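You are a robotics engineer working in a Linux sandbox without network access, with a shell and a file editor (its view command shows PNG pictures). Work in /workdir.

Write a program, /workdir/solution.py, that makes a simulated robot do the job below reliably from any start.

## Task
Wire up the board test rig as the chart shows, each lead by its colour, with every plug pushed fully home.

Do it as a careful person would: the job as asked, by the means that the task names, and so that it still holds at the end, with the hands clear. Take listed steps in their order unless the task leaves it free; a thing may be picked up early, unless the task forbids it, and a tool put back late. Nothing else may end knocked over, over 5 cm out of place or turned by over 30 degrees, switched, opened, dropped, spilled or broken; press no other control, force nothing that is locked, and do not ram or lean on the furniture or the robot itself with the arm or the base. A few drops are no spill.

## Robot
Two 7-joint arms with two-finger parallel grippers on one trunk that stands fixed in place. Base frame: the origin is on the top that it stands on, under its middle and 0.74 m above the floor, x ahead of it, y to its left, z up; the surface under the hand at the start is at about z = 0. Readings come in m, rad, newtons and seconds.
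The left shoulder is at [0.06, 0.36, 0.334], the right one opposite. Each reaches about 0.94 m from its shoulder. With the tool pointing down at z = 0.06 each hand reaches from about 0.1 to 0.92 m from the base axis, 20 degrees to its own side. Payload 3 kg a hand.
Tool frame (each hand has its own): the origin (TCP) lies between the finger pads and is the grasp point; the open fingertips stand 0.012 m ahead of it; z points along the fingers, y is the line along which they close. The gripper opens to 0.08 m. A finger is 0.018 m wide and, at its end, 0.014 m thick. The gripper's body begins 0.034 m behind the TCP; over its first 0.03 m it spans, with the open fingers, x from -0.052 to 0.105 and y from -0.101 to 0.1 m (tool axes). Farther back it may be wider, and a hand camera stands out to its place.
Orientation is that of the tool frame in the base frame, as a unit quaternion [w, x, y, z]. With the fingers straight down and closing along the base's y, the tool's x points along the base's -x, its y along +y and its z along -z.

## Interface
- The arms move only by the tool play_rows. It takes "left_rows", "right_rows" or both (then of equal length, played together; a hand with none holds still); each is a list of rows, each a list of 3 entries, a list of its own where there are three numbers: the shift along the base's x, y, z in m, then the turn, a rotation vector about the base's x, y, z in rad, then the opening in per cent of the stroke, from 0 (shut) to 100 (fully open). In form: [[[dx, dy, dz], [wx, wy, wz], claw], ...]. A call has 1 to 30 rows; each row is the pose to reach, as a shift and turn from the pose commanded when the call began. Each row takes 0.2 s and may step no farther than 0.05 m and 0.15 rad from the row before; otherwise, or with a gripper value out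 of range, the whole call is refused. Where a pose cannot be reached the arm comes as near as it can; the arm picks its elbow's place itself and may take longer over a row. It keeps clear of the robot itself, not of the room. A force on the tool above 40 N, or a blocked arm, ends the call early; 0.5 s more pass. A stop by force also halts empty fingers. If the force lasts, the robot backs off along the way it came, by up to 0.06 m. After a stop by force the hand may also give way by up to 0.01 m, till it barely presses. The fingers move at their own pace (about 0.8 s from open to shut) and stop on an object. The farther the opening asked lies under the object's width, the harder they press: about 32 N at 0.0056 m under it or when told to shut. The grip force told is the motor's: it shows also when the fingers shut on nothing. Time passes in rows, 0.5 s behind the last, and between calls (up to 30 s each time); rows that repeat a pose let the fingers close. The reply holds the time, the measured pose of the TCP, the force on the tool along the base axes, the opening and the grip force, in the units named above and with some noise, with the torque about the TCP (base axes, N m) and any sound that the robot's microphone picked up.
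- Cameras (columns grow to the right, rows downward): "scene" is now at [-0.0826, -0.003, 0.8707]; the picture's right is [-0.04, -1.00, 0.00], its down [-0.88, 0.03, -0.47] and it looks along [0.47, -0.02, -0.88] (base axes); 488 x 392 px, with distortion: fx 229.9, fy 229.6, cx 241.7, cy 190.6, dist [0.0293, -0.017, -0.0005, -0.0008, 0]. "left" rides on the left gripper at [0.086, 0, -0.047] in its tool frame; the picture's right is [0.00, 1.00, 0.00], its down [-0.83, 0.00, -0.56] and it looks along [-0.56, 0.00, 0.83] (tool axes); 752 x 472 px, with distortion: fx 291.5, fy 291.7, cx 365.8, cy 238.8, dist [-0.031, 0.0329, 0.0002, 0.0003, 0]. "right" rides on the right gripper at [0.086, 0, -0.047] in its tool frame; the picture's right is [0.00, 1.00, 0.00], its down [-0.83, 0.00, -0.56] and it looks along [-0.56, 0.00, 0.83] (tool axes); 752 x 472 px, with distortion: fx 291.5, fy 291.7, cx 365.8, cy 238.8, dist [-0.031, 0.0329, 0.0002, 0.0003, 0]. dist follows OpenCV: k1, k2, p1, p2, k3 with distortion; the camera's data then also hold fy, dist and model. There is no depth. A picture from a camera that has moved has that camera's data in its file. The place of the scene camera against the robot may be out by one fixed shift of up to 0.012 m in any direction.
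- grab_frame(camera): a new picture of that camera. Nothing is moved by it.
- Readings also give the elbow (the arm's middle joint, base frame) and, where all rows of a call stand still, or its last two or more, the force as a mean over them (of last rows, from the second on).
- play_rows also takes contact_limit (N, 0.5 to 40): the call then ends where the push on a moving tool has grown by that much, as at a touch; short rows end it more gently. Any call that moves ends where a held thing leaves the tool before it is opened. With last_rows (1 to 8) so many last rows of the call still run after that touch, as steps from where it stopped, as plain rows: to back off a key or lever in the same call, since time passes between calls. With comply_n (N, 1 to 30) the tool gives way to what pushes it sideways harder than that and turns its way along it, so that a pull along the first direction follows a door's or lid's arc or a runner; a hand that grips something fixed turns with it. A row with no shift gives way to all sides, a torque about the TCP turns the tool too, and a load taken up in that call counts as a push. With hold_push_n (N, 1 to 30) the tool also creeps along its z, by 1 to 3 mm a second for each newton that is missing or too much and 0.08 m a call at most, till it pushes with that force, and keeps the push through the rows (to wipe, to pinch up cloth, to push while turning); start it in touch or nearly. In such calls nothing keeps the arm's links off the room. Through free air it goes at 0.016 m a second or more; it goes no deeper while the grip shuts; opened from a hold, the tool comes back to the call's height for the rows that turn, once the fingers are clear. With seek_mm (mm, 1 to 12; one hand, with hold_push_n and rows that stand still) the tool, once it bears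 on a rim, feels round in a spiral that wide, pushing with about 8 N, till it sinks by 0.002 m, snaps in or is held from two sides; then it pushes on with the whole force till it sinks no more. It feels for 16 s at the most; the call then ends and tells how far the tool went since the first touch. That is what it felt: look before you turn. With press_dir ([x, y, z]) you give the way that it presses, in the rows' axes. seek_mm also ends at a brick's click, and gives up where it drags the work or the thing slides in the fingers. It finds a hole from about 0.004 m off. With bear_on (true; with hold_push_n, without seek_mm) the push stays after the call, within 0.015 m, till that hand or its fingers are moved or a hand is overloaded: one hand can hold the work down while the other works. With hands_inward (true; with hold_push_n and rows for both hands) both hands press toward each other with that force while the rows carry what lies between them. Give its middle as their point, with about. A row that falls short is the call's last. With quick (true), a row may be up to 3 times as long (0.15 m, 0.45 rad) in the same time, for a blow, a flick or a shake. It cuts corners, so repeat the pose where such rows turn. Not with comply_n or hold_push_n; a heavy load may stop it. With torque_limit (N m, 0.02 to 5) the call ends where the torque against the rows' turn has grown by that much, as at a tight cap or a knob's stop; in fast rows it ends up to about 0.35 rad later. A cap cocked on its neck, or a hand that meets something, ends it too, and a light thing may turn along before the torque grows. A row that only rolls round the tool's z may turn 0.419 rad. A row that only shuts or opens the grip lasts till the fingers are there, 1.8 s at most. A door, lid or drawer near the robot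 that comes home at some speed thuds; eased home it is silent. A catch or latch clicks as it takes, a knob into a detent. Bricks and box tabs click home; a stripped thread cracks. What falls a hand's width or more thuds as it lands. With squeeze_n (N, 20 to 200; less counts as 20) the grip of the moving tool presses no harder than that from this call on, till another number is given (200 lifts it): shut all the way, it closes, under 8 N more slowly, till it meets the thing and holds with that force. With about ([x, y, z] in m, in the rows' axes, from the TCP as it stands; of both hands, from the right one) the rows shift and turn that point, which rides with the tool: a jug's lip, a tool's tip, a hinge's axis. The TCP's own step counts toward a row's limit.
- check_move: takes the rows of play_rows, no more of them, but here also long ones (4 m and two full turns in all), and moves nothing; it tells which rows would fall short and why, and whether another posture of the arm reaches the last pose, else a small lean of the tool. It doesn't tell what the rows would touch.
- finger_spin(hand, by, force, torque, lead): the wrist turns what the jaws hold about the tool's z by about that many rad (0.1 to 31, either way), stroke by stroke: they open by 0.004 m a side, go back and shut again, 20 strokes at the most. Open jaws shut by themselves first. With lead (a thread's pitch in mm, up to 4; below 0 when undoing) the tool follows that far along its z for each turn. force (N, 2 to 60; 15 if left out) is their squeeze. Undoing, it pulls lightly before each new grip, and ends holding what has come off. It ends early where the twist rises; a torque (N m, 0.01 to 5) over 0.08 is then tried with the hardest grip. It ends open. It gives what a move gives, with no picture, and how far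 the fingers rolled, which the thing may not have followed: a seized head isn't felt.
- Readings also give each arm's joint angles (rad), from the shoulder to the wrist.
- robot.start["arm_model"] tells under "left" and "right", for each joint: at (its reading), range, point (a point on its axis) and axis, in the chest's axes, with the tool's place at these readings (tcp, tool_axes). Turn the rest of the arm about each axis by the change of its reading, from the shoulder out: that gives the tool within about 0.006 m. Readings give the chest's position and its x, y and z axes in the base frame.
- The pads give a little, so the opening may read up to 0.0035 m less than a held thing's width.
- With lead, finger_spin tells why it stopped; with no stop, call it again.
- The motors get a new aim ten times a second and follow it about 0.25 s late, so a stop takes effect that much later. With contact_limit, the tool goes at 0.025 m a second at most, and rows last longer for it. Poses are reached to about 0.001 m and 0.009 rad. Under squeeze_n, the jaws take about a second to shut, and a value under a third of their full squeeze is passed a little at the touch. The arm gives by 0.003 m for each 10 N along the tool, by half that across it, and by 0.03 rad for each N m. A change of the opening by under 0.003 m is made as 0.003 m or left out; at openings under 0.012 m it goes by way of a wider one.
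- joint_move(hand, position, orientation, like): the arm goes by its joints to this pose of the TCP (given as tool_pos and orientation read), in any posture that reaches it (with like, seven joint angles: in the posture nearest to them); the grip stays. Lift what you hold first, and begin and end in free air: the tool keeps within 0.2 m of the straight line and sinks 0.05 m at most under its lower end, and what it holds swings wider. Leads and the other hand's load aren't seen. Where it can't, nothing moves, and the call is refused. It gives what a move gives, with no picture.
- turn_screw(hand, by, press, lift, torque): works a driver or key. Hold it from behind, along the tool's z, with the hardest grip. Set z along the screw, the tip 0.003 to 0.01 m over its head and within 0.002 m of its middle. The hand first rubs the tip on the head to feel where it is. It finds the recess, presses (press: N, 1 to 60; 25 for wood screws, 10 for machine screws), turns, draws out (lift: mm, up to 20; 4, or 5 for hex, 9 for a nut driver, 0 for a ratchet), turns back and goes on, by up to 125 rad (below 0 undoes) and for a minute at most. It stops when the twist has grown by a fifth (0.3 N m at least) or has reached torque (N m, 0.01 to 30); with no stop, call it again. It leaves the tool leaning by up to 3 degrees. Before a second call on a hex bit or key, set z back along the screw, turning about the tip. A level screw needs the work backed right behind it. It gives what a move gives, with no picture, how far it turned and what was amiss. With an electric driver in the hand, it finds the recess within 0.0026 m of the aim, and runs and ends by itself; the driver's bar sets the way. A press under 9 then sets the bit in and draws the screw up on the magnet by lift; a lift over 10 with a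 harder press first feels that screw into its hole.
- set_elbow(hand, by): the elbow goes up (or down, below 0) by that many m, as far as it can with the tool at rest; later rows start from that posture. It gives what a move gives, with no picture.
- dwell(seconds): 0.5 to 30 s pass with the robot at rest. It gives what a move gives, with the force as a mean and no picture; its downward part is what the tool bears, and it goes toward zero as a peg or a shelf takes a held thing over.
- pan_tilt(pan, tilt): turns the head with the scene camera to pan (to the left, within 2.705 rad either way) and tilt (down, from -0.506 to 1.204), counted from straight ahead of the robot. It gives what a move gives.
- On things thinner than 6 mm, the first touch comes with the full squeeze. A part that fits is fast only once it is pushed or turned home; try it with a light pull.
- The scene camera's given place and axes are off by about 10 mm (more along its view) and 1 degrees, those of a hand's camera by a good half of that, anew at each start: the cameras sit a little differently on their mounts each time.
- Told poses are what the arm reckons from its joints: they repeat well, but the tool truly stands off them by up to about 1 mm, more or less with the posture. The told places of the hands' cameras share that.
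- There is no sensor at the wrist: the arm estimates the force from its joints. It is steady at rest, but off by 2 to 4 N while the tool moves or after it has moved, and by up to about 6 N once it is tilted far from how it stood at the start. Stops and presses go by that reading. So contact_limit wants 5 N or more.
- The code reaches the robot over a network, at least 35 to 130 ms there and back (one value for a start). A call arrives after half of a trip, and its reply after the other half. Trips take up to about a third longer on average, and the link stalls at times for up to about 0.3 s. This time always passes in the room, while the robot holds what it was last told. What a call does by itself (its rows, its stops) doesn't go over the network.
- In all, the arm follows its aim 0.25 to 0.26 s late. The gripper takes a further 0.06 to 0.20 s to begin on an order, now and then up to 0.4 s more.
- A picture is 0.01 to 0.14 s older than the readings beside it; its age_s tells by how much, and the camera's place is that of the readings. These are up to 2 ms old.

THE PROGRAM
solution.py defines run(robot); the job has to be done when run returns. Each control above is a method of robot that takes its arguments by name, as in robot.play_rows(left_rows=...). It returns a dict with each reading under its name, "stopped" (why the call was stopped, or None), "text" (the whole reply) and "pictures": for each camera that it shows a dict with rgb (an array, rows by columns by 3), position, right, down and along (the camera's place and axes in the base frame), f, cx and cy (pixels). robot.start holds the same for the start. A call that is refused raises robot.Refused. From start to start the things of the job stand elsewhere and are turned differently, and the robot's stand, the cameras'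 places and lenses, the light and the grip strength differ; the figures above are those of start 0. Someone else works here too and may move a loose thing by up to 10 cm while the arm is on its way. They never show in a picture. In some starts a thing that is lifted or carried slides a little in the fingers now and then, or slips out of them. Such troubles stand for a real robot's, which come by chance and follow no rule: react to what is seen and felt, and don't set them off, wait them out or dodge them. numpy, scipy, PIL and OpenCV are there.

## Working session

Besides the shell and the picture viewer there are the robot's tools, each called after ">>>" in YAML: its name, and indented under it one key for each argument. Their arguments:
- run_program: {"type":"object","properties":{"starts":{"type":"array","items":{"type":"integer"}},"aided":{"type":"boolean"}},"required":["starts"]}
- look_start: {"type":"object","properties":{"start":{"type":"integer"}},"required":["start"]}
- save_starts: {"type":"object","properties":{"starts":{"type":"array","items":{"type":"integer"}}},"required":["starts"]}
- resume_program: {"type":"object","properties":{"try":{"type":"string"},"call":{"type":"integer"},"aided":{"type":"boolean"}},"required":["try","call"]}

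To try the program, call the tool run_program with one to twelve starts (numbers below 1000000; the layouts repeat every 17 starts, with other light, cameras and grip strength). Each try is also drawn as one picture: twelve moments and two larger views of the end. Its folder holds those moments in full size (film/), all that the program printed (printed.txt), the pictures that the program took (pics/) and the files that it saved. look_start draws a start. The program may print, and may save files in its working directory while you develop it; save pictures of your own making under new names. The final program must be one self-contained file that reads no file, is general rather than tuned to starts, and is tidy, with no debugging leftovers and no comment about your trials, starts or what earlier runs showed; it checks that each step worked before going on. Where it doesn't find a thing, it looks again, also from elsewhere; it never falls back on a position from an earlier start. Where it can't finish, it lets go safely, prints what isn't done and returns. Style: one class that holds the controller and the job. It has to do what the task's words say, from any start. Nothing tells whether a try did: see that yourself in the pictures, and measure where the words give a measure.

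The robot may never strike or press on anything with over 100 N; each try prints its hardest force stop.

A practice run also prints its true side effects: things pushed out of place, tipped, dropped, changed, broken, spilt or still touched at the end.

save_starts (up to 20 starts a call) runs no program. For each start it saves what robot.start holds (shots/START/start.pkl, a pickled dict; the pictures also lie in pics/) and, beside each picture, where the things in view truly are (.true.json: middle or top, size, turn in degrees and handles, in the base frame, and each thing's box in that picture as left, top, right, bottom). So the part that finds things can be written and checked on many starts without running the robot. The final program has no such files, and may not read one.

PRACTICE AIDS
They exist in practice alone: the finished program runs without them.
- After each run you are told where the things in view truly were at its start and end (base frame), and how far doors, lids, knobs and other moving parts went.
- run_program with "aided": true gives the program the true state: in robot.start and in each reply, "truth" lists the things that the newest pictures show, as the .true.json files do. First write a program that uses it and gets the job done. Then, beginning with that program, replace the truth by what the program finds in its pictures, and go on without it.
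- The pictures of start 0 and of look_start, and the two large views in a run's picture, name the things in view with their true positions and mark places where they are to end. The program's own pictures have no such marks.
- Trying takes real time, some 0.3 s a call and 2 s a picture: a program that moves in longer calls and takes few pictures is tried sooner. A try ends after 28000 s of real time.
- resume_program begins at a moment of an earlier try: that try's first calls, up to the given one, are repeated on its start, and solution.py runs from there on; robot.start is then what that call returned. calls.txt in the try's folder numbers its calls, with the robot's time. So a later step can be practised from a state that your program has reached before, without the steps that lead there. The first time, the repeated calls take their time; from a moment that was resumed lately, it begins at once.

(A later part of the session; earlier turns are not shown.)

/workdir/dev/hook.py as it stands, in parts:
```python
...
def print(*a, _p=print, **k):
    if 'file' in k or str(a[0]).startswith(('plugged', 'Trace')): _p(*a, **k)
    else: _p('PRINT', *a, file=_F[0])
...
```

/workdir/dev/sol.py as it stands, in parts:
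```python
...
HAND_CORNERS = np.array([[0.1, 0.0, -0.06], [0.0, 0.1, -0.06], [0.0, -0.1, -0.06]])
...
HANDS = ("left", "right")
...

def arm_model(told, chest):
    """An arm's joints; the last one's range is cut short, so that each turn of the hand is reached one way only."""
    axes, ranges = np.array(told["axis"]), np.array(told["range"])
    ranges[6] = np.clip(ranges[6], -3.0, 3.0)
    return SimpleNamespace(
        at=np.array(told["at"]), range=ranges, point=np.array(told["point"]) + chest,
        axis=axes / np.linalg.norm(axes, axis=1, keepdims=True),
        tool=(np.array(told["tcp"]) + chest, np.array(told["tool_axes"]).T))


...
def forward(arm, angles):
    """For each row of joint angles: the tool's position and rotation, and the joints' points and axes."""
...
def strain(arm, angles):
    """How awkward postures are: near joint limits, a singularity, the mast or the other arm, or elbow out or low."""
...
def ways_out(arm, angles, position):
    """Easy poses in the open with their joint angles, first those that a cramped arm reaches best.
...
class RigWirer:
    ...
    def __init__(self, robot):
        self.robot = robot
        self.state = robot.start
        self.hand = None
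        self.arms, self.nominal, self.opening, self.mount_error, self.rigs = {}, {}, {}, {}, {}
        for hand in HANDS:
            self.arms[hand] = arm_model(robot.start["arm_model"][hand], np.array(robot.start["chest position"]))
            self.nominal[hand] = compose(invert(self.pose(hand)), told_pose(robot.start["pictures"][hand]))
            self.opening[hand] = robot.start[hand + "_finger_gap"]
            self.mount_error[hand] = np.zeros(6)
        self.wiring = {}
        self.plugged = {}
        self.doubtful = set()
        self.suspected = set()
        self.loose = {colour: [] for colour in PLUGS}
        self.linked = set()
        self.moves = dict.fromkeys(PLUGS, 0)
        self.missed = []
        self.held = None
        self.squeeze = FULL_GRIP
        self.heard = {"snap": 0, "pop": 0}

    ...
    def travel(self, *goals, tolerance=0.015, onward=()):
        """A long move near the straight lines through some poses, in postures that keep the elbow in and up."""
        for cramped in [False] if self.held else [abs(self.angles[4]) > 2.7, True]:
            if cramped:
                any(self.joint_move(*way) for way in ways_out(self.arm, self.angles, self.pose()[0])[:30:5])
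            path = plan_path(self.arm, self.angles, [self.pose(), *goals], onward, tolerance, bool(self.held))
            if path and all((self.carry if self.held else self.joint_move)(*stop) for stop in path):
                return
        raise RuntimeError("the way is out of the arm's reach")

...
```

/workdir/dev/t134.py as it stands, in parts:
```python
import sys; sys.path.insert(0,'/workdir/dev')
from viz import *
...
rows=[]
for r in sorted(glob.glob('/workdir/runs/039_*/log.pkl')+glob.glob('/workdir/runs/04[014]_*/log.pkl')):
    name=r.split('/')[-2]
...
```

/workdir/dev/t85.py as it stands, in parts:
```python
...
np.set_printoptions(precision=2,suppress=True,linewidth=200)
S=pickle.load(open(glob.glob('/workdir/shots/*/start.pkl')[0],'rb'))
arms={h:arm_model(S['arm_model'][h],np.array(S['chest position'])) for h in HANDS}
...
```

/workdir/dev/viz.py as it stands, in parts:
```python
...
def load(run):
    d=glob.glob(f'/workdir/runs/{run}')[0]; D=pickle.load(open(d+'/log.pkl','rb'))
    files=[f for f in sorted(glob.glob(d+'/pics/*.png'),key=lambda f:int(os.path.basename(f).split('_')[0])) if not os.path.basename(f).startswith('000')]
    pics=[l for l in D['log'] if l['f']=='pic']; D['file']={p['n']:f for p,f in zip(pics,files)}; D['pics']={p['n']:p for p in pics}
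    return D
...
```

```bash
cd /workdir; sed -n 420,810p src/h_job.py
```

```text
        self.held = None
        if np.linalg.norm(self.force) > 12 and self.pose()[0][2] > 0.07:
            self.shed_cable(0.006, 2)
        self.withdraw()

    def carry_out(self, step):
        """Takes a plug, and plugs it in if the step names a socket; else lays it down in a better place."""
        plug, grasp = step.plug, step.grasp
        self.take(step)
        self.held, hold = step, hold_on(self.pose(), plug, grasp, creep(plug, grasp))
        self.lift(plug, grasp)
        if step.lifting:
            self.lay_out(step)
        if not step.name:
            return self.lay_down(step)
        self.check_hold(plug.shape)
        socket = self.aim(plug, step.name, hold)
        self.doubtful.add(step.name)
        rest = self.enter(plug.shape, socket, hold)
        self.level(plug.shape, socket, hold, rest)
        self.push_home(plug.shape, socket, hold, rest)
        self.leave_socket(plug, step.name)

    def leave_socket(self, plug, name):
        self.plugged[name], self.held = plug.colour, None
        self.doubtful.discard(name)
        self.loose[plug.colour] = self.other_plugs(plug)
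        self.set_fingers(2 * plug.shape.half_width + 0.009)
        self.play(self.rig[1] @ [-0.012, 0, 0.03], step=0.012)
        self.withdraw()

    def aim(self, plug, name, hold):
        """Carries the plug to its socket and looks past it; gives the socket's pose as the camera sees it."""
        socket = socket_point(self.rig, name), self.rig[1]
        side = np.sign(within(socket, self.pose()[0])[1]) or 1.0

        def tool_at(back, aside, up):
            return compose(socket, compose((np.array([-plug.shape.pin - back, aside, up]), np.eye(3)), invert(hold)))

        self.travel((tool_at(0.03, 0.018 * side, 0.045)[0], self.rig[1] @ fingers_down(0, 0.25)),
                    onward=[tool_at(0.012, 0, 0.028), tool_at(-plug.shape.pin, 0, 0)])
        for aside in (0.018, -0.018, 0.0):
            self.move(tool_at(0.012, aside * side, 0.028), hold=1)
            self.check_hold(plug.shape)
            offset = socket_offset(self.look(), self.rig, name, self.plugged)
            if offset is not None:
                return shifted(socket, offset)
        return socket

    def tip(self, shape, socket, hold):
        """Where the tip of the held plug's pin is in a socket's frame."""
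        return within(socket, place(compose(self.pose(), hold), [shape.pin, 0, 0]))

    def enter(self, shape, socket, hold):
        """Feeds the pin into the socket gently; feels for the hole, also higher and lower, if it meets the rim."""
        axis, self.heard["snap"] = socket[1][:, 0], 0
        start = compose(shifted(socket, -(shape.pin + 0.005) * axis), invert(hold))
        self.move(shifted(start, [0, 0, 0.024] - 0.004 * axis))
        for up in (0.0, 0.004, -0.004):
            if self.move(shifted(start, [0, 0, up] - 0.002 * axis), step=0.005, contact_limit=12):
                raise RuntimeError("the plug bumps into something before the socket")
            self.move(shifted(start, [0, 0, up]), hold=2)
            self.check_hold(shape)
            rest, enough = self.force, shape.entered + 0.001 * bool(up)
            self.play((enough + 0.008) * axis, step=0.0012, hold=2, contact_limit=12)
            if self.tip(shape, socket, hold)[0] > enough:
                return rest
            self.play(-0.003 * axis, hold=1)
            self.play(hold=3, hold_push_n=12, seek_mm=4, press_dir=axis.tolist())
            if "sank" in str(self.state["stopped"]):
                enough = 0.002 + 0.0015 * bool(up)
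            if self.heard["snap"] or self.tip(shape, socket, hold)[0] > enough:
                return rest
            self.play(-0.011 * axis, step=0.004, hold=1)
        raise RuntimeError("the pin does not enter the socket")

    def level(self, shape, socket, hold, rest):
        """A pin that found its hole only with the hand held higher points downward: the hand leans to level it."""
        higher = self.tip(shape, socket, hold)[2]
        if higher < 0.0017 or self.heard["snap"]:
            return
        self.play((self.force - rest) * GIVE / 2, step=0.004, hold=1, contact_limit=40)
        position, rotation = self.pose()
        for angle in np.arange(min(higher / (shape.pin + 0.003), 0.22), 0.05, -0.04):
            lean = turn(-angle * socket[1][:, 1])
            goal = socket[0] + lean @ (position - socket[0]), lean @ rotation
            if place(goal, HAND_POINTS)[:, 2].min() > 0.008:
                self.move(goal, step=0.002, hold=1, contact_limit=15)
                return

    def shove(self, axis, rest, ahead, lift=0):
        """Pushes the held plug ahead and gives way to the side forces on it, but for a wanted lift."""
        load = self.force - rest
        self.play(ahead * axis + (load - (load @ axis) * axis - [0, 0, lift]) * GIVE, step=0.0012, hold=2,
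                  contact_limit=40)

    def relax(self, rest):
        """Takes most of the load off the held plug, unless a stop by force has just done so."""
        if not self.state["stopped"]:
            self.play(0.85 * (self.force - rest) * GIVE, step=0.004, hold=2, contact_limit=40)

    def push_home(self, shape, socket, hold, rest, enough=np.inf):
        """Pushes till the plug snaps in or is deep enough, and seats it. One that jams is worked up and down."""
        axis, level = socket[1][:, 0], self.pose()[0][2]
        for lift in (0, 12, -12):
            for _ in range(7):
                load, depth = np.linalg.norm(self.force - rest), self.tip(shape, socket, hold)[0]
                if self.heard["snap"] or depth > enough:
                    return self.seat(shape, axis, rest)
                self.check_hold(shape)
                if load > 32 or depth > shape.pin + 0.004 or (level - self.pose()[0][2]) * np.sign(lift) > 0.006:
                    break
                self.shove(axis, rest, min(max(shape.pin - depth + 0.001, 0.0015), (35 - load) * GIVE), lift)
            self.relax(rest)
            if depth > shape.pin + 0.004:
                break
        if not self.heard["snap"]:
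            raise RuntimeError("the plug does not snap home")
        self.seat(shape, axis, rest)

    def seat(self, shape, axis, rest):
        """The snap comes a little before the end stop, so the plug is pushed on with a much greater force.

        That goes on till it withstands the push or the fingers slide along it. A plug that went in stiffly
        is cocked, and is first gripped anew.
        """
        start, push = self.pose()[0], (rest - self.force) @ axis
        if push > 22:
            self.relax(rest)
            self.set_fingers(2 * shape.half_width + 0.004)
            self.set_fingers(0.0)
        for _ in range(6):
            missing = np.clip(push + 11, 26, 33) - (rest - self.force) @ axis
            if missing < 2.5 or (self.pose()[0] - start) @ axis > 0.0035:
                break
            self.shove(axis, rest, missing * GIVE)
        self.relax(rest)

    # ------------------------------------------------------------ choosing the next step

    def spots(self, plug, bench, wanted):
        """The places where a plug may be laid near the rig's y = wanted."""
        ends = [SOCKETS[name] for name in self.wiring[plug.colour] if name in self.plugged]
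        ends += [rig_y(self.rig, other) for other in self.other_plugs(plug)]
        return clear_spots(self.rig, bench, plug.colour, wanted, ends[0] if ends else wanted + 0.1)

    def plan_step(self, hand, plug, bench, spots, name=None, extra=0.0):
        """A hand's step that takes a plug for a socket, or else to lay it on one of some spots, with its cost."""
        scene = self.arms[hand], self.rigs[hand], self.plugged, self.missed, plug
        cost, grasp = plugging_grasp(*scene, name) if name else fetching_grasp(*scene)
        if grasp and not name:
            cost += laying_pose(self.arms[hand], spots, grasp)[0]
        return SimpleNamespace(cost=cost + extra - 2 * plug.clarity + (hand != self.hand), hand=hand, plug=plug,
                               grasp=grasp, name=name, bench=bench, spots=spots, lifting=None)

    def perform(self, steps):
        """Carries out the cheapest of some steps and tells whether it worked."""
        step = min(steps, key=lambda step: step.cost)
        if step.cost == np.inf:
            raise LookupError("a plug lies where no hand can take it")
        self.use(step.hand)
        return self.attempt(self.carry_out, step)

    def plug_one(self, colour):
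        """Puts in one plug of a lead. If no grasp is fit for that, a plug is only laid in a better way."""
        for name in self.doubtful.intersection(self.wiring[colour]):
            return self.reseat(colour, name)
        bench = self.locate(colour)
        plugs = bench.plugs[colour]
        spots = {id(plug): self.spots(plug, bench, rig_y(self.rig, plug)) for plug in plugs}
        steps = [self.plan_step(hand, plug, bench, spots[id(plug)], name, extra)
                 for hand in HANDS for extra, plug, name in pair_up(self.rig, plugs, self.free_sockets(colour))]
        if all(step.cost == np.inf for step in steps):
            steps = [self.plan_step(hand, plug, bench, spots[id(plug)]) for hand in HANDS for plug in plugs]
        self.perform(steps)

    def shift_lead(self, colour, slot):
        """Moves a lead to a slot nearby, plug by plug, the leading one first."""
        way = np.sign(slot - np.mean([rig_y(self.rig, plug) for plug in self.loose[colour]]))
        overview = self.look_down(place(self.rig, [-0.16, slot - 0.05 * way, 0]), 0.24)
        for side in (way, -way):
            def rank(plug):
                return -side * plug.middle[1]

            bench = self.locate(colour, rank)
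            plug = min(bench.plugs[colour], key=rank)
            spots = self.spots(plug, overview, slot + side * LEAD_WIDTH / 2)
            in_place = np.linalg.norm((plug.middle - spots[0][1])[:2]) < 0.02
            if not (in_place or self.perform([self.plan_step(hand, plug, bench, spots) for hand in HANDS])):
                return

    def lift_lead(self, colour, slot):
        """Lifts a lead out from among the others and lays it in a slot, the held plug on the hand's inward side.

        A lead is lifted only by a plug's body. If the fingers have no room there, that plug is first laid better.
        """
        overview = self.look_down(place(self.rig, [-0.16, slot, 0]), 0.24)
        bench, steps = self.locate(colour), []
        for hand, plug in itertools.product(HANDS, bench.plugs[colour]):
            spots = self.landing_spots(hand, overview, colour, slot)
            step = self.plan_step(hand, plug, bench, spots)
            step.spots = self.spots(plug, bench, rig_y(self.rig, plug))
            liftable = step.grasp and step.grasp.on_body
            step.cost += self.plan_lifting(step, plug.cable[:20][-1][0], overview, spots) if liftable else 8
            steps.append(step)
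        self.perform(steps)

    def landing_spots(self, hand, overview, colour, slot):
        """The places for the far plug of a lead that a hand lands in a slot."""
        aside = inward(self.arms[hand]) * LEAD_WIDTH / 2
        return clear_spots(self.rigs[hand], overview, colour, slot - aside, slot + 4 * aside, (0.0, 2 * aside))

    def plan_lifting(self, step, bend, overview, spots):
        """Adds to a step the way to lift its lead over its bend and to land it on one of some spots; gives the cost."""
        arm, rig = self.arms[step.hand], self.rigs[step.hand]
        lifting, step.lifting = lifting_path(arm, bend, step.grasp)
        step.grasp.onward = [shifted(step.grasp.tool, [0, 0, 0.08]), step.lifting[0]]
        landing, step.far_spot, step.landing = landing_path(arm, rig, spots, step.grasp)
        far_y = within(rig, step.far_spot)[1]
        step.near_spots = clear_spots(rig, overview, step.plug.colour, far_y + inward(arm) * LEAD_WIDTH, far_y)
        return lifting + landing

    # ------------------------------------------------------------ checking the sockets

    def plug_in(self, colour, name):
        """Looks at a socket from above; gives the plug of this colour that sticks in it, or None."""
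        for aside in (0.0, 0.03, -0.03):
            bench = self.look_down(place(self.rig, [0, SOCKETS[name] + aside, 0]), 0.15, nearest=-0.03)
            plug = plug_at_socket(bench, (socket_point(self.rig, name), self.rig[1]), colour)
            if plug and (plug.out < OUT_LIMIT or aside):
                return plug
        return None

    def take_seated(self, plug, name):
        """Shuts the fingers on a plug that sticks in a socket, and gives the socket's pose."""
        socket = socket_point(self.rig, name), self.rig[1]
        grasp = socket_grasp(self.rig, plug, socket)
        self.travel((np.r_[grasp.tool[0][:2], CLEAR_HEIGHT], grasp.tool[1]), onward=[grasp.tool])
        self.opening[self.hand] = grasp.opening
        self.move(shifted(grasp.tool, [0, 0, 0.03]), hold=2)
        if self.move(grasp.tool, step=0.003, contact_limit=7):
            raise RuntimeError("something lies under the hand")
        self.set_fingers(0.0)
        if self.gap < EMPTY_GAP:
            self.doubtful.discard(name)
        self.check_hold(plug.shape)
        self.held = SimpleNamespace(hand=self.hand, plug=plug, grasp=grasp,
                                    spots=self.spots(plug, plug.bench, SOCKETS[name]))
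        return socket

    def reseat(self, colour, name):
        """Sees to a socket in which a plug may stick only in part: that plug is pushed home or else drawn out."""
        plug = self.plug_in(colour, name)
        if plug is None:
            return self.doubtful.discard(name)
        socket, self.heard["snap"] = self.take_seated(plug, name), 0
        try:
            self.push_home(plug.shape, socket, compose(invert(self.pose()), plug.pose), self.force,
                           enough=plug.shape.pin - OUT_LIMIT)
        except RuntimeError:
            self.pull_out(plug, name)
            raise
        self.leave_socket(plug, name)

    def pull_out(self, plug, name):
        """Draws a held plug out of its socket, in short steps so that the fingers cannot slide onto its cable."""
        start, pops = self.pose()[0], self.heard["pop"]
        self.plugged.pop(name, None)
        self.doubtful.add(name)
        for _ in range(9):
            self.play(-0.004 * self.rig[1][:, 0], step=0.0012, hold=1, contact_limit=40)
            self.check_hold(plug.shape)
            if np.linalg.norm(self.pose()[0] - start) > plug.shape.pin:
                self.heard["pop"] = pops
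                return self.doubtful.discard(name)
        raise RuntimeError("the plug does not come out")

    def start_over(self, colour):
        """Retrieves a plug that cannot be had: the lead is unplugged, lifted by that end and laid out anew."""
        name = next(name for name in self.wiring[colour] if name in self.plugged)
        slot = np.clip(self.middle(colour) + self.rig[0][1], -0.2, 0.2) - self.rig[0][1]
        overview = self.look_down(place(self.rig, [-0.16, slot, 0]), 0.24)
        plug = self.plug_in(colour, name)
        if plug is None:
            del self.plugged[name]
            return
        socket, step = self.take_seated(plug, name), self.held
        self.plan_lifting(step, place(socket, [-0.17, 0, 0]), overview,
                          self.landing_spots(self.hand, overview, colour, slot))
        self.pull_out(plug, name)
        self.draw_back(step.grasp)
        self.rise(CARRY_HEIGHT)
        self.lay_out(step)
        self.lay_down(step)

    def inspect(self):
        """Looks at every plug that was put in, and strikes off those that are missing or stand out.

        The first time, a suspicion is enough. If a pop was heard that these do not explain, unclear plugs count too.
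        """
        plugs = {name: self.plug_in(self.plugged[name], name)
                 for name in sorted(self.plugged, key=lambda name: inward(self.arm) * SOCKETS[name])}
        faulty = [name for name, plug in plugs.items()
                  if plug is None or plug.out > (OUT_LIMIT if name in self.suspected else OUT_LIMIT / 2)]
        if self.heard["pop"] > len(faulty):
            faulty += [name for name, plug in plugs.items() if name not in faulty and plug.clarity < 0.8]
        self.plugged = {name: colour for name, colour in self.plugged.items() if name not in faulty}
        self.doubtful.update(faulty)
        self.suspected.update(faulty)
        self.heard["pop"] = 0
        if faulty:
            raise RuntimeError(f"the plug does not seem to be home in {', '.join(faulty)}")

    # ------------------------------------------------------------ the job

    def attempt(self, action, *arguments):
        """Does something and tells whether it worked; if not, says why and frees the hand."""
        try:
            action(*arguments)
            return True
        except (RuntimeError, self.robot.Refused) as trouble:
            print(f"Trouble: {trouble}")
        for _ in range(2):
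            with contextlib.suppress(RuntimeError, self.robot.Refused):
                self.let_go()
                break
        return False

    def connect(self, colour):
        attempts, self.missed = 0, []
        while self.free_sockets(colour):
            if attempts == 10:
                raise LookupError("its plug cannot be brought home")
            count = len(self.plugged)
            self.attempt(self.plug_one, colour)
            attempts = 0 if len(self.plugged) > count else attempts + 1

    def choose_action(self, colours):
        """A lead to go on with, and what to do with it. One that is half in or out of sight comes first."""
        for colour in colours:
            if len(self.free_sockets(colour)) == 1 or self.doubtful.intersection(self.wiring[colour]):
                return colour, self.connect
        if len(colours) > 1:
            self.attempt(self.survey)
        for colour in colours:
            if not self.loose[colour]:
                return colour, self.locate
        colour, slot, lifted = next_action(self.rig, self.wiring, {colour: self.loose[colour] for colour in colours},
                                           self.linked, [colour for colour in colours if self.moves[colour] < 3])
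        if slot is None:
            return colour, self.connect
        self.moves[colour], self.missed = self.moves[colour] + 1, []
        return colour, functools.partial(self.lift_lead if lifted else self.shift_lead, slot=slot)

    def wire_up(self):
        """Sorts and connects the leads, till all have had their turn or a plug is heard to pop out."""
        waiting, restarted = set(), set()
        for _ in range(30):
            colours = [colour for colour in self.wiring if self.free_sockets(colour) and colour not in waiting]
            if not colours or self.heard["pop"]:
                return
            colour, action = self.choose_action(colours)
            try:
                self.attempt(action, colour)
            except LookupError as trouble:
                print(f"Trouble with the {colour} lead: {trouble}")
                self.doubtful.update(self.free_sockets(colour))
                if len(self.free_sockets(colour)) == 1 and colour not in restarted:
                    restarted.add(colour)
                    self.attempt(self.start_over, colour)
                else:
                    waiting.add(colour)

    def run(self):
        for self.hand in HANDS:
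            self.attempt(self.unfold)
        if any(self.attempt(self.find_rig) for _ in range(3)):
            for _ in range(5):
                self.wire_up()
                if self.attempt(self.inspect) and not any(map(self.free_sockets, self.wiring)):
                    break
        self.attempt(self.park)
        if not self.wiring:
            print("Not done: no lead is connected, as the chart could not be read.")
        for colour in self.wiring:
            for name in self.free_sockets(colour):
                print(f"Not done: the {colour} lead is not in the socket {name}.")


def run(robot):
    RigWirer(robot).run()
```

```bash
cd /workdir; cat src/a_head.py; cat dev/hook.py; cat dev/mk.sh; cat dev/show.sh
```

```text
"""Wires up the board test rig: each lead goes, by its colour, to the sockets that the chart shows.

Poses are (position, rotation matrix) pairs in the base frame. The rig's frame has its origin on
the bench under the RAIL socket, x into the instruments and y to the left. A plug's frame has its
origin where the pin leaves the body, and x along the pin.
"""
import contextlib
import functools
import itertools
from types import SimpleNamespace

import cv2
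import numpy as np
from scipy.optimize import least_squares, linear_sum_assignment
from scipy.spatial import cKDTree
from scipy.spatial.transform import Rotation

# The rig: the sockets' places along its front, and each instrument's span and height.
SOCKETS = {
    "supply +": 0.329, "supply EARTH": 0.293, "supply -": 0.257,
    "current meter A": 0.201, "current meter mA": 0.165, "current meter COM": 0.129,
    "jig BAT+": 0.072, "jig BAT-": 0.036, "jig RAIL": 0.0, "jig GND": -0.036, "jig USB": -0.072,
    "voltage meter V": -0.131, "voltage meter COM": -0.167, "flash unit USB": -0.239,
}
SOCKET_HEIGHT = 0.040
INSTRUMENTS = [(0.234, 0.348, 0.110), (0.105, 0.219, 0.100), (-0.094, 0.093, 0.075),
               (-0.190, -0.110, 0.100), (-0.272, -0.205, 0.075)]

# The chart behind the rig: about where its drawing of the instruments is, and how far it leans back.
CHART_MIDDLE, CHART_LEAN = np.array([0.195, 0.0, 0.35]), 0.26

# The plugs by the colour of the lead: their sizes, the widest gap of fingers that hold one fit for use,
# and the depth at which its pin has surely entered a socket.
BODY_LENGTH, BOOT_LENGTH, EDGE_RADIUS = 0.028, 0.010, 0.0025
BANANA = SimpleNamespace(half_width=0.006, half_height=0.006, pin=0.014, widest=0.0139, entered=0.005)
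USB = SimpleNamespace(half_width=0.008, half_height=0.005, pin=0.009, widest=0.0163, entered=0.0025)
PLUGS = {"black": BANANA, "red": BANANA, "green": BANANA, "yellow": BANANA, "white": USB, "blue": BANANA}

# The colour scores at which a pixel begins to have a lead's colour, and has it wholly.
COLOUR_SCALES = {"black": (0.4, 0.8), "red": (0.3, 0.9), "green": (0.12, 0.42), "yellow": (0.35, 0.95),
                 "white": (0.05, 0.35), "blue": (0.18, 0.56)}
SHADE_SCALES = {"black": (0.2, 1.2), "white": (-0.3, 0.4)}

# The robot: the mast of the head, the left hand's waiting place, the joint angles on an arm's first way there,
# a hand's corners, where the arms stand, and the point between the pads that a hand's camera faces (tool frame).
MAST = np.zeros(3), np.array([-0.2, 0.0, 0.62])
PARK = np.array([0.60, 0.33, 0.78])
UNFOLDING = np.array([[0.0, -0.08, 0.05, 1.0, 0.0, 1.9, 0.0], [2.1, 0.14, -2.2, 1.0, 0.2, 1.85, -0.1]])
HAND_CORNERS = np.array([[0.1, 0.0, -0.06], [0.0, 0.1, -0.06], [0.0, -0.1, -0.06]])
BASES = np.array([[0.06, 0.36], [0.06, -0.36]])
PAD_FRONT = np.array([0.009, 0.0, 0.001])
HANDS = ("left", "right")
STROKE = 0.08
FINGER_THICKNESS = 0.014
EMPTY_GAP, THICKEST_CABLE = 0.0005, 0.008
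GIVE = 0.0003  # how far an arm yields to a force, in m for each N
LIGHT_GRIP, FULL_GRIP = 20, 200

# The job: how far behind its front a plug is held, and the fingers' heights over the bench when
# they carry a plug, pass over the rig, are clear of all leads, draw a plugged lead taut and have a
# whole lead hanging from them.
GRIP_BACK = 0.021
CARRY_HEIGHT = 0.095
CLEAR_HEIGHT = 0.135
FREE_HEIGHT = 0.25
TAUT_HEIGHT = 0.42
HANG_HEIGHT = 0.505
OUT_LIMIT = 0.0035  # a plug that seems to stand farther out of its socket is not home

# Loose leads: the places along the rig where one may be laid, the distance between its plugs there, and
# the hand's way to land it (back from and aside of the far plug's spot, down, turned and leaning).
SLOTS = np.arange(-0.36, 0.431, 0.01)
LEAD_WIDTH = 0.05
LANDING = ((0.02, 0.02, 0.0, 2.7, 0.1), (0.02, 0.02, 0.06, 2.7, 0.2), (0.07, 0.025, 0.15, 2.7, 0.35),
           (0.11, 0.035, 0.25, 2.5, 0.4), (0.09, 0.07, 0.32, 1.3, 0.35))


# ================= practice only
import pickle as _pk, functools as _ft, traceback as _tb
np.set_printoptions(precision=1, suppress=True, linewidth=250)
_LOG = []; _F = [None]; _ST = SimpleNamespace(n=0, pic=None, truth=None, clock=0)
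def _say(*a): print(*a, file=_F[0], flush=True)
def _pose(p): return '%s e%s' % (np.asarray(p[0]) * 1000, Rotation.from_matrix(p[1]).as_euler('xyz', degrees=True))
def _fmt(v):
    if isinstance(v, tuple) and len(v) == 2 and getattr(v[1], 'shape', 0) == (3, 3): return _pose(v)
    if isinstance(v, np.ndarray): return str(v * 1000) if v.size <= 7 else 'arr'
    if isinstance(v, SimpleNamespace):
        if hasattr(v, 'clarity'): return '<%s %s yaw %.0f c%.2f%s>' % (v.colour, v.middle * 1000, np.degrees(yaw_of(v.pose[1])), v.clarity, ' out %.1f' % (v.out * 1000) if hasattr(v, 'out') else '')
        if hasattr(v, 'tilt'): return '<at %s yaw %.1f tilt %.2f b%d l%d h%d>' % (v.point[:2] * 1000, v.yaw, v.tilt, *[getattr(v, k, 0) for k in ('bodies', 'lying', 'hanging')])
        if hasattr(v, 'lifting'): return '%s %s %s >%s %s land %s cost %.1f' % ('PLUG' if getattr(v, 'name', 0) else 'FETCH', v.hand[0], _fmt(v.plug), getattr(v, 'name', 0) or '%.0f' % (getattr(v, 'near_spots', v.spots)[0][1][1] * 1000), _fmt(v.grasp), _fmt(getattr(v, 'far_spot', None)), getattr(v, 'cost', 0))
        if hasattr(v, 'plugs'): return ' '.join(_fmt(p) for c in v.plugs for p in v.plugs[c])
        return '_'
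    if isinstance(v, (list, tuple)): return '(' + ', '.join(_fmt(x) for x in v) + ')'
    if isinstance(v, set): return str([tuple(x) for x in v])
    if isinstance(v, dict): return '{}'
    if isinstance(v, float): return '%.3f' % v
    return str(v)[:60]
def _slim(v):
    if isinstance(v, SimpleNamespace):
        if hasattr(v, 'grid'): return ('bench', _slim(v.view))
        if hasattr(v, 'lifting'): return SimpleNamespace(**{k: _slim(x) for k, x in vars(v).items() if 'spots' not in k})
        if hasattr(v, 'lens') or hasattr(v, 'clarity'): return SimpleNamespace(**{k: x for k, x in vars(v).items() if k not in ('rgb', 'bench', 'bodies', 'lying', 'hanging')})
        return v
    if isinstance(v, np.ndarray): return v if v.size < 400 else None
    if isinstance(v, list) and len(v) > 100: return None
    if isinstance(v, (list, tuple)): return type(v)(_slim(x) for x in v)
    if isinstance(v, dict): return {k: _slim(x) for k, x in v.items()}
    return v if isinstance(v, (str, int, float, type(None), np.number)) else None
class _Proxy:
    def __init__(s, r): s.r = r; s.start = r.start; s.Refused = r.Refused
    def __getattr__(s, name):
        def call(**kw):
            _ST.n += 1
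            try: l = getattr(s.r, name)(**kw)
            except s.r.Refused as e: _say('   #%d REFUSED' % _ST.n, name, e, np.array(kw.get('position', 0)) * 1000, np.array(kw.get('like', 0))); raise
            if name == 'grab_frame':
                _ST.pic = (_ST.n + 4, kw['camera']); _ST.truth = l.get('truth')
                _LOG.append(dict(f='pic', n=_ST.n, cam=kw['camera'], truth=_ST.truth, pic={k: v for k, v in l['pictures'][kw['camera']].items() if k != 'rgb'}))
                _say('   #%d PIC' % _ST.n); return l
            h = kw.get('hand') or ('left' if 'left_rows' in kw else 'right'); _ST.clock = l['clock']
            cmd = np.array(kw[h + '_rows'][-1][0]) * 1000 if name == 'play_rows' else ''
            _say('   #%d %s %s t%.0f' % (_ST.n, name[:5], h[0], l['clock']), cmd, '->', np.array(l[h + '_tool_pos']) * 1000, 'F', np.array(l.get(h + '_mean force', l[h + '_force'])), 'g%.1f' % (l[h + '_finger_gap'] * 1000),
                 'q', np.array(l[h + '_joint angles']) if name != 'play_rows' or kw.get('contact_limit') == 10 else '', l.get('heard') or '', 'STOP ' + l['stopped'][:130] if l['stopped'] else '', l['text'][:300] if 'seek_mm' in kw else '')
            _LOG.append(dict(f='call', n=_ST.n, name=name, hand=h, state={k: v for k, v in l.items() if k not in ('pictures', 'text', 'truth')}))
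            return l
        return call
def _wrap(f, method, before, cond=lambda a, k: True):
    @_ft.wraps(f)
    def g(*a, **k):
        b = a[1:] if method else a
        if before: _say('>', f.__name__, _fmt([x for x in b if not hasattr(x, 'grid') and not callable(x)]))
        try: r = f(*a, **k)
        except Exception as e:
            if before: _say('!!', f.__name__, repr(e))
            raise
        if not cond(a, k): return r
        if f.__name__ == 'look': r.pic = _ST.pic; return r
        if f.__name__ == 'fit_plug': _say('=', 'fit', _pose(a[3]), '->', _pose(r[0]), '%d/%d' % (r[1].sum(), len(r[1])))
        elif r is not None or not before: _say('=', f.__name__, _fmt(r))
        _LOG.append(dict(f=f.__name__, n=_ST.n, args=_slim(b), kw=k, ret=_slim(r), pic=_ST.pic))
        if f.__name__ in ('approach', 'aim') and _ST.truth:
            col = b[0].colour if f.__name__ != 'look_down' else 'none'
            _say('  truth', [(np.array(t['centre']) * 1000, t['yaw'] + 90, t['tilt']) for t in _ST.truth if t['name'] == col + ' test plug'])
        return r
    return g
for _n in ('flatten', 'approach', 'carry_out', 'lay_out', 'aim', 'enter', 'push_home', 'seat', 'level', 'let_go', 'lay_down', 'shed_cable', 'reseat', 'inspect', 'measure_rig', 'locate', 'check_plugs', 'read_chart', 'pull_out', 'start_over'):
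    if hasattr(RigWirer, _n): setattr(RigWirer, _n, _wrap(getattr(RigWirer, _n), True, True))
for _n in ('look_down', 'look'): setattr(RigWirer, _n, _wrap(getattr(RigWirer, _n), True, False))
for _n in ('adjust', 'socket_offset', 'next_action', 'crossings', 'sweep_start', 'laying_pose', 'plug_at_socket', 'hold_on'):
    if _n != 'hold_on': globals()[_n] = _wrap(globals()[_n], False, False)
fit_plug = _wrap(fit_plug, False, False, lambda a, k: a[5] not in (4.0, 5.0))
def print(*a, _p=print, **k):
    if 'file' in k or str(a[0]).startswith(('plugged', 'Trace')): _p(*a, **k)
    else: _p('PRINT', *a, file=_F[0])
def run(robot):
    _F[0] = open('notes.txt', 'w'); w = RigWirer(_Proxy(robot))
    try: w.run()
    except Exception: _say(_tb.format_exc()); print('Trace', _tb.format_exc()[-400:])
    print('plugged', len(w.plugged), 't', _ST.clock, 'calls', _ST.n)
    _pk.dump(dict(log=_LOG, rigs=w.rigs, nominal=w.nominal, error=w.mount_error, plugged=w.plugged), open('log.pkl', 'wb'))
cd /workdir; cat src/[a-h]_*.py > dev/sol.py
if [ "$1" = final ]; then cp dev/sol.py solution.py; else cat dev/sol.py dev/hook.py $1 > solution.py; fi
python3 -c "import solution" && python3 -m pyflakes dev/sol.py 2>/dev/null; rm -rf __pycache__
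show () 
{ 
    awk -v lo=$2 -v hi=$3 '{ if (match($0,/^   #[0-9]+/)) n=substr($0,5,RLENGTH-4)+0; if (n>=lo && n<=hi) print }' runs/$1/notes.txt | sed 's/  */ /g' | cut -c1-${4:-230}
}
```

```bash
cd /workdir; cat src/b_geom.py; grep -n "HAND_POINTS" src/*.py | head; grep -n "def read_chart" -A32 src/e_sock.py; ls runs | tail -15; cat shots/0/*.true.json 2>/dev/null | head -c 200; ls shots | head
```

```text
# ---------------------------------------------------------------- geometry

def turn(vector):
    return Rotation.from_rotvec(vector).as_matrix()


def turn_between(start, end):
    return Rotation.from_matrix(end @ start.T).as_rotvec()


def heading(yaw, pitch=0.0):
    """A frame whose x axis points along yaw and rises by pitch."""
    return turn([0, 0, yaw]) @ turn([0, -pitch, 0])


def yaw_of(rotation):
    return np.arctan2(rotation[1, 0], rotation[0, 0])


def fingers_down(yaw=0.0, tilt=0.0):
    """The tool's rotation with the camera behind the fingers, which lean forward by tilt."""
    return heading(yaw, tilt) @ np.diag([-1.0, 1.0, -1.0])


def place(pose, points):
    return pose[0] + np.asarray(points, float) @ pose[1].T


def within(pose, points):
    return (np.asarray(points, float) - pose[0]) @ pose[1]


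def compose(outer, inner):
    return place(outer, inner[0]), outer[1] @ inner[1]


def invert(pose):
    return -pose[0] @ pose[1], pose[1].T


def shifted(pose, shift):
    return pose[0] + shift, pose[1]


def segment_distance(points, start, end):
    line = end - start
    share = np.clip((points - start) @ line / (line @ line + 1e-12), 0, 1)
    return np.linalg.norm(points - start - share[..., None] * line, axis=-1)


def box_points(xs, ys, zs, step):
    axes = [np.linspace(low, high, int((high - low) / step) + 2) for low, high in (xs, ys, zs)]
    return np.array(list(itertools.product(*axes)))


def socket_point(rig, name):
    return place(rig, [0, SOCKETS[name], SOCKET_HEIGHT])

src/g_plan.py:4:HAND_POINTS = np.vstack([
src/g_plan.py:17:    x, y, z = within(rig, place(tool, np.vstack([HAND_POINTS, fingers]))).T[..., None]
src/h_job.py:506:            if place(goal, HAND_POINTS)[:, 2].min() > 0.008:
27:def read_chart(view, rig):
28-    """Each lead's two sockets, by the colours of the lines that leave the sockets on the chart, or None.
29-
30-    The chart draws the rig's front to scale, and the USB lead fits only the two USB sockets.
31-    """
32-    chart = compose(rig, (CHART_MIDDLE, heading(0, -CHART_LEAN)))
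33-    grid = plane_grid(np.array([0, 0.36, 0.12]), np.array([0, -0.003, 0]), np.array([0, 0, -0.003]), 240, 80)
34-    middles = spot_meters(view, place(chart, grid), 0.12, 0.12)
35-    if middles is None:
36-        return None
37-    yellow_y, blue_y = (np.mean(INSTRUMENTS[k][:2]) for k in (1, 3))
38-    left = (middles[0] - middles[1]) / (yellow_y - blue_y)
39-    down = np.cross(left, chart[1][:, 0])
40-    names = [name for name in SOCKETS if "USB" not in name]
41-    ends, scores = [colour for colour in PLUGS if PLUGS[colour] is BANANA] * 2, []
42-    for name in names:
43-        grid = plane_grid(middles[0] + (SOCKETS[name] - yellow_y - 0.02) * left + 0.049 * down, 0.001 * left,
44-                          0.001 * down, 35, 10)
45-        shades = np.array(sorted(sample(view.rgb, project(view, grid)).mean(0), key=sum))
46-        scores.append([colour_score(shades[:12].mean(0), shades[-12:].mean(0), colour) for colour in ends])
47-    sockets, picks = linear_sum_assignment(scores, maximize=True)
48-    if np.array(scores)[sockets, picks].min() < 0.04:
49-        return None
50-    colours = {names[socket]: ends[pick] for socket, pick in zip(sockets, picks)}
51-    colours.update({name: "white" for name in SOCKETS if name not in names})
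52-    return {colour: [name for name in SOCKETS if colours.get(name) == colour] for colour in PLUGS}
53-
54-
55-def socket_likeness(image, pixel_size, blur, usb=False):
56-    """For each place in a square-on image, the share of its contrast that a socket's ring and hole explain."""
57-    size = 2 * round(0.0115 / pixel_size) + 1
58-    x, y = np.meshgrid(*[(np.arange(4 * size) - (4 * size - 1) / 2) * pixel_size / 4] * 2)
59-    radius = np.hypot(x, y)
053_start277
054_start272
054_start277
055_start280
055_start281
055_start282
055_start283
055_start284
055_start285
055_start286
055_start287
055_start288
055_start289
055_start290
055_start291
0
1
10
11
12
13
14
15
16
2
```

```bash
cd /workdir; cat > dev/t150.py <<'E'
import sys,pickle,glob
sys.path.insert(0,'/workdir/dev')
from sol import *
import numpy as np
np.set_printoptions(precision=2,suppress=True,linewidth=200)
st=pickle.load(open(sorted(glob.glob('/workdir/shots/*/start.pkl'))[0],'rb'))
arms={h:arm_model(st['arm_model'][h],np.array(st['chest position'])) for h in HANDS}
for run in sorted(glob.glob('/workdir/runs/055_*')+glob.glob('/workdir/runs/05[012]_*')):
    try: L=pickle.load(open(run+'/log.pkl','rb'))
    except Exception as e: continue
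    calls=[c for c in L['log'] if c['f']=='call']
    rx=L['rigs']['left'][0][0]
    for a,b in zip(calls,calls[1:]):
        if b['name']!='joint_move': continue
        h=b['hand']; q0=np.array(a['state'][h+'_joint angles']); q1=np.array(b['state'][h+'_joint angles'])
        way=q0+np.linspace(0,1,21)[:,None]*(q1-q0)
        t,r,_,_=forward(arms[h],way)
        pts=np.concatenate([t[:,None],t[:,None]+HAND_CORNERS@r.swapaxes(1,2)],1)
        d=(pts[...,0]-rx-(0.195+np.tan(0.26)*(pts[...,2]-0.35)))
        d=np.where(pts[...,2]<0.6,d,-1)
        if d.max()>-0.06: print(run[-12:],b['n'],h,'clear %.0f'%(-d.max()*1000),'at',np.unravel_index(d.argmax(),d.shape),q0,'->',q1,t[0],t[-1],(b['state']['stopped'] or '')[:20])
E
python3 dev/t150.py | cut -c1-230 | head -70
```

```text
050_start261 1930 right clear 7 at (np.int64(20), np.int64(0)) [ 0.69  0.02 -0.23  2.25  2.8  -0.54 -2.41] -> [ 0.41  0.11 -0.03  2.21  1.91  0.13 -1.96] [ 0.47 -0.22  0.25] [ 0.64 -0.19  0.28] stopped (right hand)
050_start261 1931 right clear 7 at (np.int64(0), np.int64(0)) [ 0.41  0.11 -0.03  2.21  1.91  0.13 -1.96] -> [ 1.27  0.15 -0.85  2.36  1.07  0.16 -0.92] [ 0.64 -0.19  0.28] [ 0.61 -0.17  0.25] 
050_start261 1932 right clear 29 at (np.int64(0), np.int64(0)) [ 1.27  0.15 -0.85  2.36  1.07  0.16 -0.92] -> [ 1.73  0.5  -1.33  2.28  0.88  0.7  -0.4 ] [ 0.61 -0.17  0.25] [ 0.56 -0.14  0.21] 
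055_start286 513 right clear 5 at (np.int64(20), np.int64(3)) [ 0.99  0.19 -0.25  2.17  2.85 -0.57 -2.17] -> [ 0.41  0.3   0.28  2.13  1.92  0.1  -1.36] [ 0.42 -0.11  0.2 ] [ 0.57 -0.02  0.2 ] stopped (right hand)
055_start286 515 right clear 16 at (np.int64(3), np.int64(3)) [ 0.39  0.18  0.31  2.2   1.58  0.1  -1.  ] -> [ 1.47  0.05 -0.99  2.46  0.76  0.42 -0.26] [ 0.57 -0.02  0.25] [ 0.53 -0.12  0.21] 
055_start286 516 right clear 51 at (np.int64(0), np.int64(0)) [ 1.47  0.05 -0.99  2.46  0.76  0.42 -0.26] -> [ 1.94  0.31 -1.53  2.45  0.94  0.7  -0.37] [ 0.53 -0.12  0.21] [ 0.51 -0.15  0.2 ] 
055_start286 556 right clear 50 at (np.int64(8), np.int64(0)) [ 2.87  0.1  -2.53  2.52  2.88 -0.34 -2.55] -> [ 0.53 -0.43 -0.11  2.6  -0.06  0.98  0.47] [ 0.42 -0.28  0.2 ] [ 0.42 -0.2   0.3 ] 
055_start290 262 left clear 1 at (np.int64(20), np.int64(2)) [ 1.34  0.24 -0.58  2.05  2.72 -0.57 -2.02] -> [ 0.46  0.35  0.21  2.01  1.61  0.23 -1.24] [0.47 0.08 0.25] [ 0.61 -0.03  0.23] stopped (left hand):
055_start290 264 left clear 5 at (np.int64(2), np.int64(2)) [ 0.47  0.31  0.21  2.03  1.53  0.24 -1.16] -> [ 1.09  0.16 -0.71  2.33  0.7   0.61 -0.35] [ 0.61 -0.03  0.25] [0.56 0.14 0.2 ] 
```

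```bash
cd /workdir; cat > dev/t151.py <<'E'
import sys,pickle,glob
sys.path.insert(0,'/workdir/dev')
from sol import *
import numpy as np
np.set_printoptions(precision=2,suppress=True,linewidth=200)
st=pickle.load(open(sorted(glob.glob('/workdir/shots/*/start.pkl'))[0],'rb'))
arms={h:arm_model(st['arm_model'][h],np.array(st['chest position'])) for h in HANDS}
print(arms['left'].range)
for run,n in (('050_start261',1930),('055_start286',513),('055_start290',262),('055_start286',556)):
    L=pickle.load(open('/workdir/runs/'+run+'/log.pkl','rb'))
    calls=[c for c in L['log'] if c['f']=='call']
    i=[c['n'] for c in calls].index(n); a,b=calls[i-1],calls[i]
    h=b['hand']; q0=np.array(a['state'][h+'_joint angles']); arm=arms[h]
    print(run,h,q0,L['rigs'][h][0],np.array(b['state'][h+'_joint angles']))
    for pose,like in ways_out(arm,q0,np.array(a['state'][h+'_tool_pos']))[:30:5]:
        way=q0+np.linspace(0,1,11)[:,None]*(like-q0); t=forward(arm,way)[0]
        print('   ',pose[0],like,'xmax %.2f zmin %.2f'%(t[:,0].max(),t[:,2].min()),t[3],t[5],strain(arm,way).round(0))
E
python3 dev/t151.py | cut -c1-250; grep -c "REFUSED" runs/055_*/notes.txt
```

```text
[[-2.86  2.86]
 [-1.73  1.73]
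 [-2.86  2.86]
 [ 0.1   3.04]
 [-2.86  2.86]
 [-0.58  3.12]
 [-3.    2.08]]
050_start261 right [ 0.69  0.02 -0.23  2.25  2.8  -0.54 -2.41] [ 0.47 -0.02  0.  ] [ 0.41  0.11 -0.03  2.21  1.91  0.13 -1.96]
    [ 0.42 -0.16  0.4 ] [-0.77  1.67  2.29  2.22 -1.17  2.19  1.54] xmax 0.52 zmin 0.07 [0.45 0.03 0.07] [0.21 0.15 0.14] [ 11.   3.   3.   3.   4.   5.   6.   9.  26.  63. 122.]
    [ 0.5  -0.16  0.4 ] [-0.9   1.37  2.1   2.04 -1.12  1.93  1.28] xmax 0.56 zmin 0.12 [ 0.53 -0.01  0.13] [0.37 0.13 0.15] [ 11.   3.   4.   4.   4.   5.   6.  14.  37.  77. 136.]
    [ 0.42 -0.16  0.3 ] [ 0.4  -0.37  0.11  2.55  0.05  0.96  0.47] xmax 0.59 zmin 0.25 [ 0.58 -0.2   0.33] [ 0.58 -0.14  0.36] [11.  3.  4.  4.  4.  5.  6.  8. 11. 14. 17.]
    [ 0.42 -0.16  0.4 ] [-2.03  0.53  2.63  2.35 -0.26  1.27  0.74] xmax 0.59 zmin 0.22 [ 0.59 -0.16  0.22] [ 0.56 -0.06  0.25] [11.  4.  6.  7.  8. 12. 21. 35. 51. 65. 72.]
    [ 0.42 -0.16  0.4 ] [ 2.37 -1.67 -0.85  2.22 -1.17  2.19  1.54] xmax 0.55 zmin 0.25 [ 0.49 -0.01  0.59] [0.3  0.   0.69] [ 11.   5.  18.  53. 110. 183. 256. 318. 358. 378. 388.]
    [ 0.42 -0.16  0.4 ] [-0.69 -0.86  0.91  2.31  0.65  1.47 -0.06] xmax 0.60 zmin 0.25 [ 0.6  -0.2   0.44] [ 0.58 -0.14  0.55] [11.  4.  7. 10. 15. 22. 31. 42. 55. 69. 85.]
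055_start286 right [ 0.99  0.19 -0.25  2.17  2.85 -0.57 -2.17] [ 0.42 -0.12  0.  ] [ 0.41  0.3   0.28  2.13  1.92  0.1  -1.36]
    [ 0.5  -0.08  0.4 ] [-0.8   1.09  1.95  1.94 -0.98  1.71  1.28] xmax 0.51 zmin 0.13 [0.49 0.07 0.13] [0.38 0.18 0.16] [23.  2.  3.  3.  3.  4.  5.  6. 14. 37. 79.]
    [ 0.5  -0.08  0.3 ] [-0.86  1.05  1.78  2.12 -1.03  1.47  1.28] xmax 0.52 zmin 0.10 [0.52 0.01 0.11] [0.43 0.11 0.11] [23.  2.  3.  3.  3.  4.  5.  7. 19. 47. 90.]
    [ 0.42 -0.08  0.4 ] [ 2.08 -0.88 -1.06  2.18 -0.74  1.52  1.28] xmax 0.53 zmin 0.20 [0.53 0.03 0.43] [0.45 0.09 0.53] [ 23.   2.   3.   3.   8.  21.  43.  71. 102. 132. 159.]
    [ 0.42 -0.08  0.3 ] [-0.57 -0.59  1.14  2.38  0.6   1.11  0.21] xmax 0.55 zmin 0.20 [ 0.54 -0.07  0.33] [ 0.54 -0.02  0.43] [23.  3.  3.  4.  5.  7. 12. 18. 25. 34. 44.]
    [ 0.42 -0.08  0.4 ] [ 0.96 -0.33 -0.27  2.23 -0.09  1.23  0.74] xmax 0.56 zmin 0.20 [ 0.56 -0.03  0.33] [0.54 0.04 0.4 ] [23.  3.  3.  2.  1.  1.  2.  3.  6. 10. 17.]
    [ 0.5  -0.08  0.3 ] [ 2.28 -1.05 -1.37  2.12 -1.03  1.47  1.28] xmax 0.55 zmin 0.20 [0.55 0.01 0.47] [0.49 0.05 0.57] [ 23.   2.   3.   5.  17.  41.  73. 109. 142. 170. 189.]
055_start290 left [ 1.34  0.24 -0.58  2.05  2.72 -0.57 -2.02] [ 0.47 -0.02  0.  ] [ 0.46  0.35  0.21  2.01  1.61  0.23 -1.24]
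    [0.42 0.06 0.4 ] [-0.69  1.34  2.11  2.09 -1.08  1.9   1.54] xmax 0.51 zmin 0.05 [ 0.45 -0.11  0.07] [ 0.24 -0.19  0.08] [13.  2.  2.  1.  1.  3.  4.  5.  7. 26. 75.]
    [0.42 0.06 0.3 ] [-1.03  0.76  1.89  2.32 -0.77  1.22  1.28] xmax 0.55 zmin 0.13 [0.55 0.   0.15] [ 0.47 -0.08  0.13] [13.  2.  2.  3.  3.  3.  5.  7. 17. 40. 75.]
    [0.42 0.06 0.4 ] [ 2.12 -0.82 -1.09  2.14 -0.71  1.49  1.28] xmax 0.55 zmin 0.25 [ 0.54 -0.05  0.46] [ 0.46 -0.11  0.53] [ 13.   2.   3.   2.   4.  13.  30.  52.  79. 107. 134.]
    [0.5  0.06 0.4 ] [ 2.38 -1.04 -1.22  1.91 -0.96  1.68  1.28] xmax 0.55 zmin 0.25 [ 0.53 -0.08  0.53] [ 0.45 -0.11  0.62] [ 13.   2.   2.   3.  11.  29.  55.  84. 114. 140. 162.]
    [0.5  0.06 0.4 ] [-0.98  0.56  1.83  1.96 -0.55  1.37  1.01] xmax 0.58 zmin 0.23 [ 0.58 -0.04  0.23] [ 0.54 -0.12  0.25] [13.  2.  2.  2.  3.  3.  5.  7. 10. 21. 39.]
    [0.5  0.06 0.3 ] [-0.91  0.5   1.64  2.13 -0.57  1.12  1.01] xmax 0.58 zmin 0.21 [0.58 0.01 0.22] [ 0.56 -0.06  0.21] [13.  2.  3.  3.  3.  3.  4.  6.  9. 17. 31.]
055_start286 right [ 2.87  0.1  -2.53  2.52  2.88 -0.34 -2.55] [ 0.42 -0.12  0.  ] [ 0.53 -0.43 -0.11  2.6  -0.06  0.98  0.47]
    [ 0.42 -0.2   0.3 ] [ 0.56 -0.43 -0.13  2.6  -0.07  0.97  0.47] xmax 0.52 zmin 0.18 [ 0.51 -0.25  0.18] [ 0.52 -0.17  0.21] [36.  5.  3.  3.  4.  7. 12. 19. 24. 27. 28.]
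    [ 0.42 -0.2   0.4 ] [-1.99  0.64  2.54  2.39 -0.35  1.32  0.74] xmax 0.54 zmin 0.05 [ 0.54 -0.25  0.16] [ 0.46 -0.15  0.05] [36.  2.  1.  1.  1.  2.  5. 15. 48. 88. 99.]
    [ 0.42 -0.2   0.4 ] [ 0.55 -0.52 -0.11  2.41 -0.06  1.25  0.47] xmax 0.55 zmin 0.19 [ 0.54 -0.22  0.2 ] [ 0.54 -0.13  0.26] [36.  5.  3.  3.  5. 11. 20. 29. 37. 41. 40.]
    [ 0.42 -0.2   0.4 ] [ 1.94 -1.3  -0.94  2.31 -0.93  1.82  1.28] xmax 0.50 zmin 0.15 [ 0.49 -0.08  0.15] [0.38 0.05 0.24] [ 36.   7.   7.  13.  28.  55.  93. 145. 209. 286. 370.]
    [ 0.5 -0.2  0.3] [ 1.82 -0.9  -1.27  2.31 -0.88  1.32  1.01] xmax 0.54 zmin 0.17 [ 0.54 -0.19  0.17] [ 0.51 -0.08  0.19] [ 36.   7.   5.   7.  14.  28.  49.  80. 119. 166. 220.]
    [ 0.42 -0.2   0.3 ] [-1.29  1.33  2.02  2.5  -1.07  1.63  1.28] xmax 0.53 zmin -0.08 [ 0.53 -0.24  0.14] [ 0.3  -0.23 -0.08] [ 36.   2.   1.   1.   0.   1.   2.   5.  25. 115. 248.]
runs/055_start280/notes.txt:0
runs/055_start281/notes.txt:5
runs/055_start282/notes.txt:2
runs/055_start283/notes.txt:0
runs/055_start284/notes.txt:0
runs/055_start285/notes.txt:0
runs/055_start286/notes.txt:2
runs/055_start287/notes.txt:0
runs/055_start288/notes.txt:2
runs/055_start289/notes.txt:6
runs/055_start290/notes.txt:4
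runs/055_start291/notes.txt:0
```

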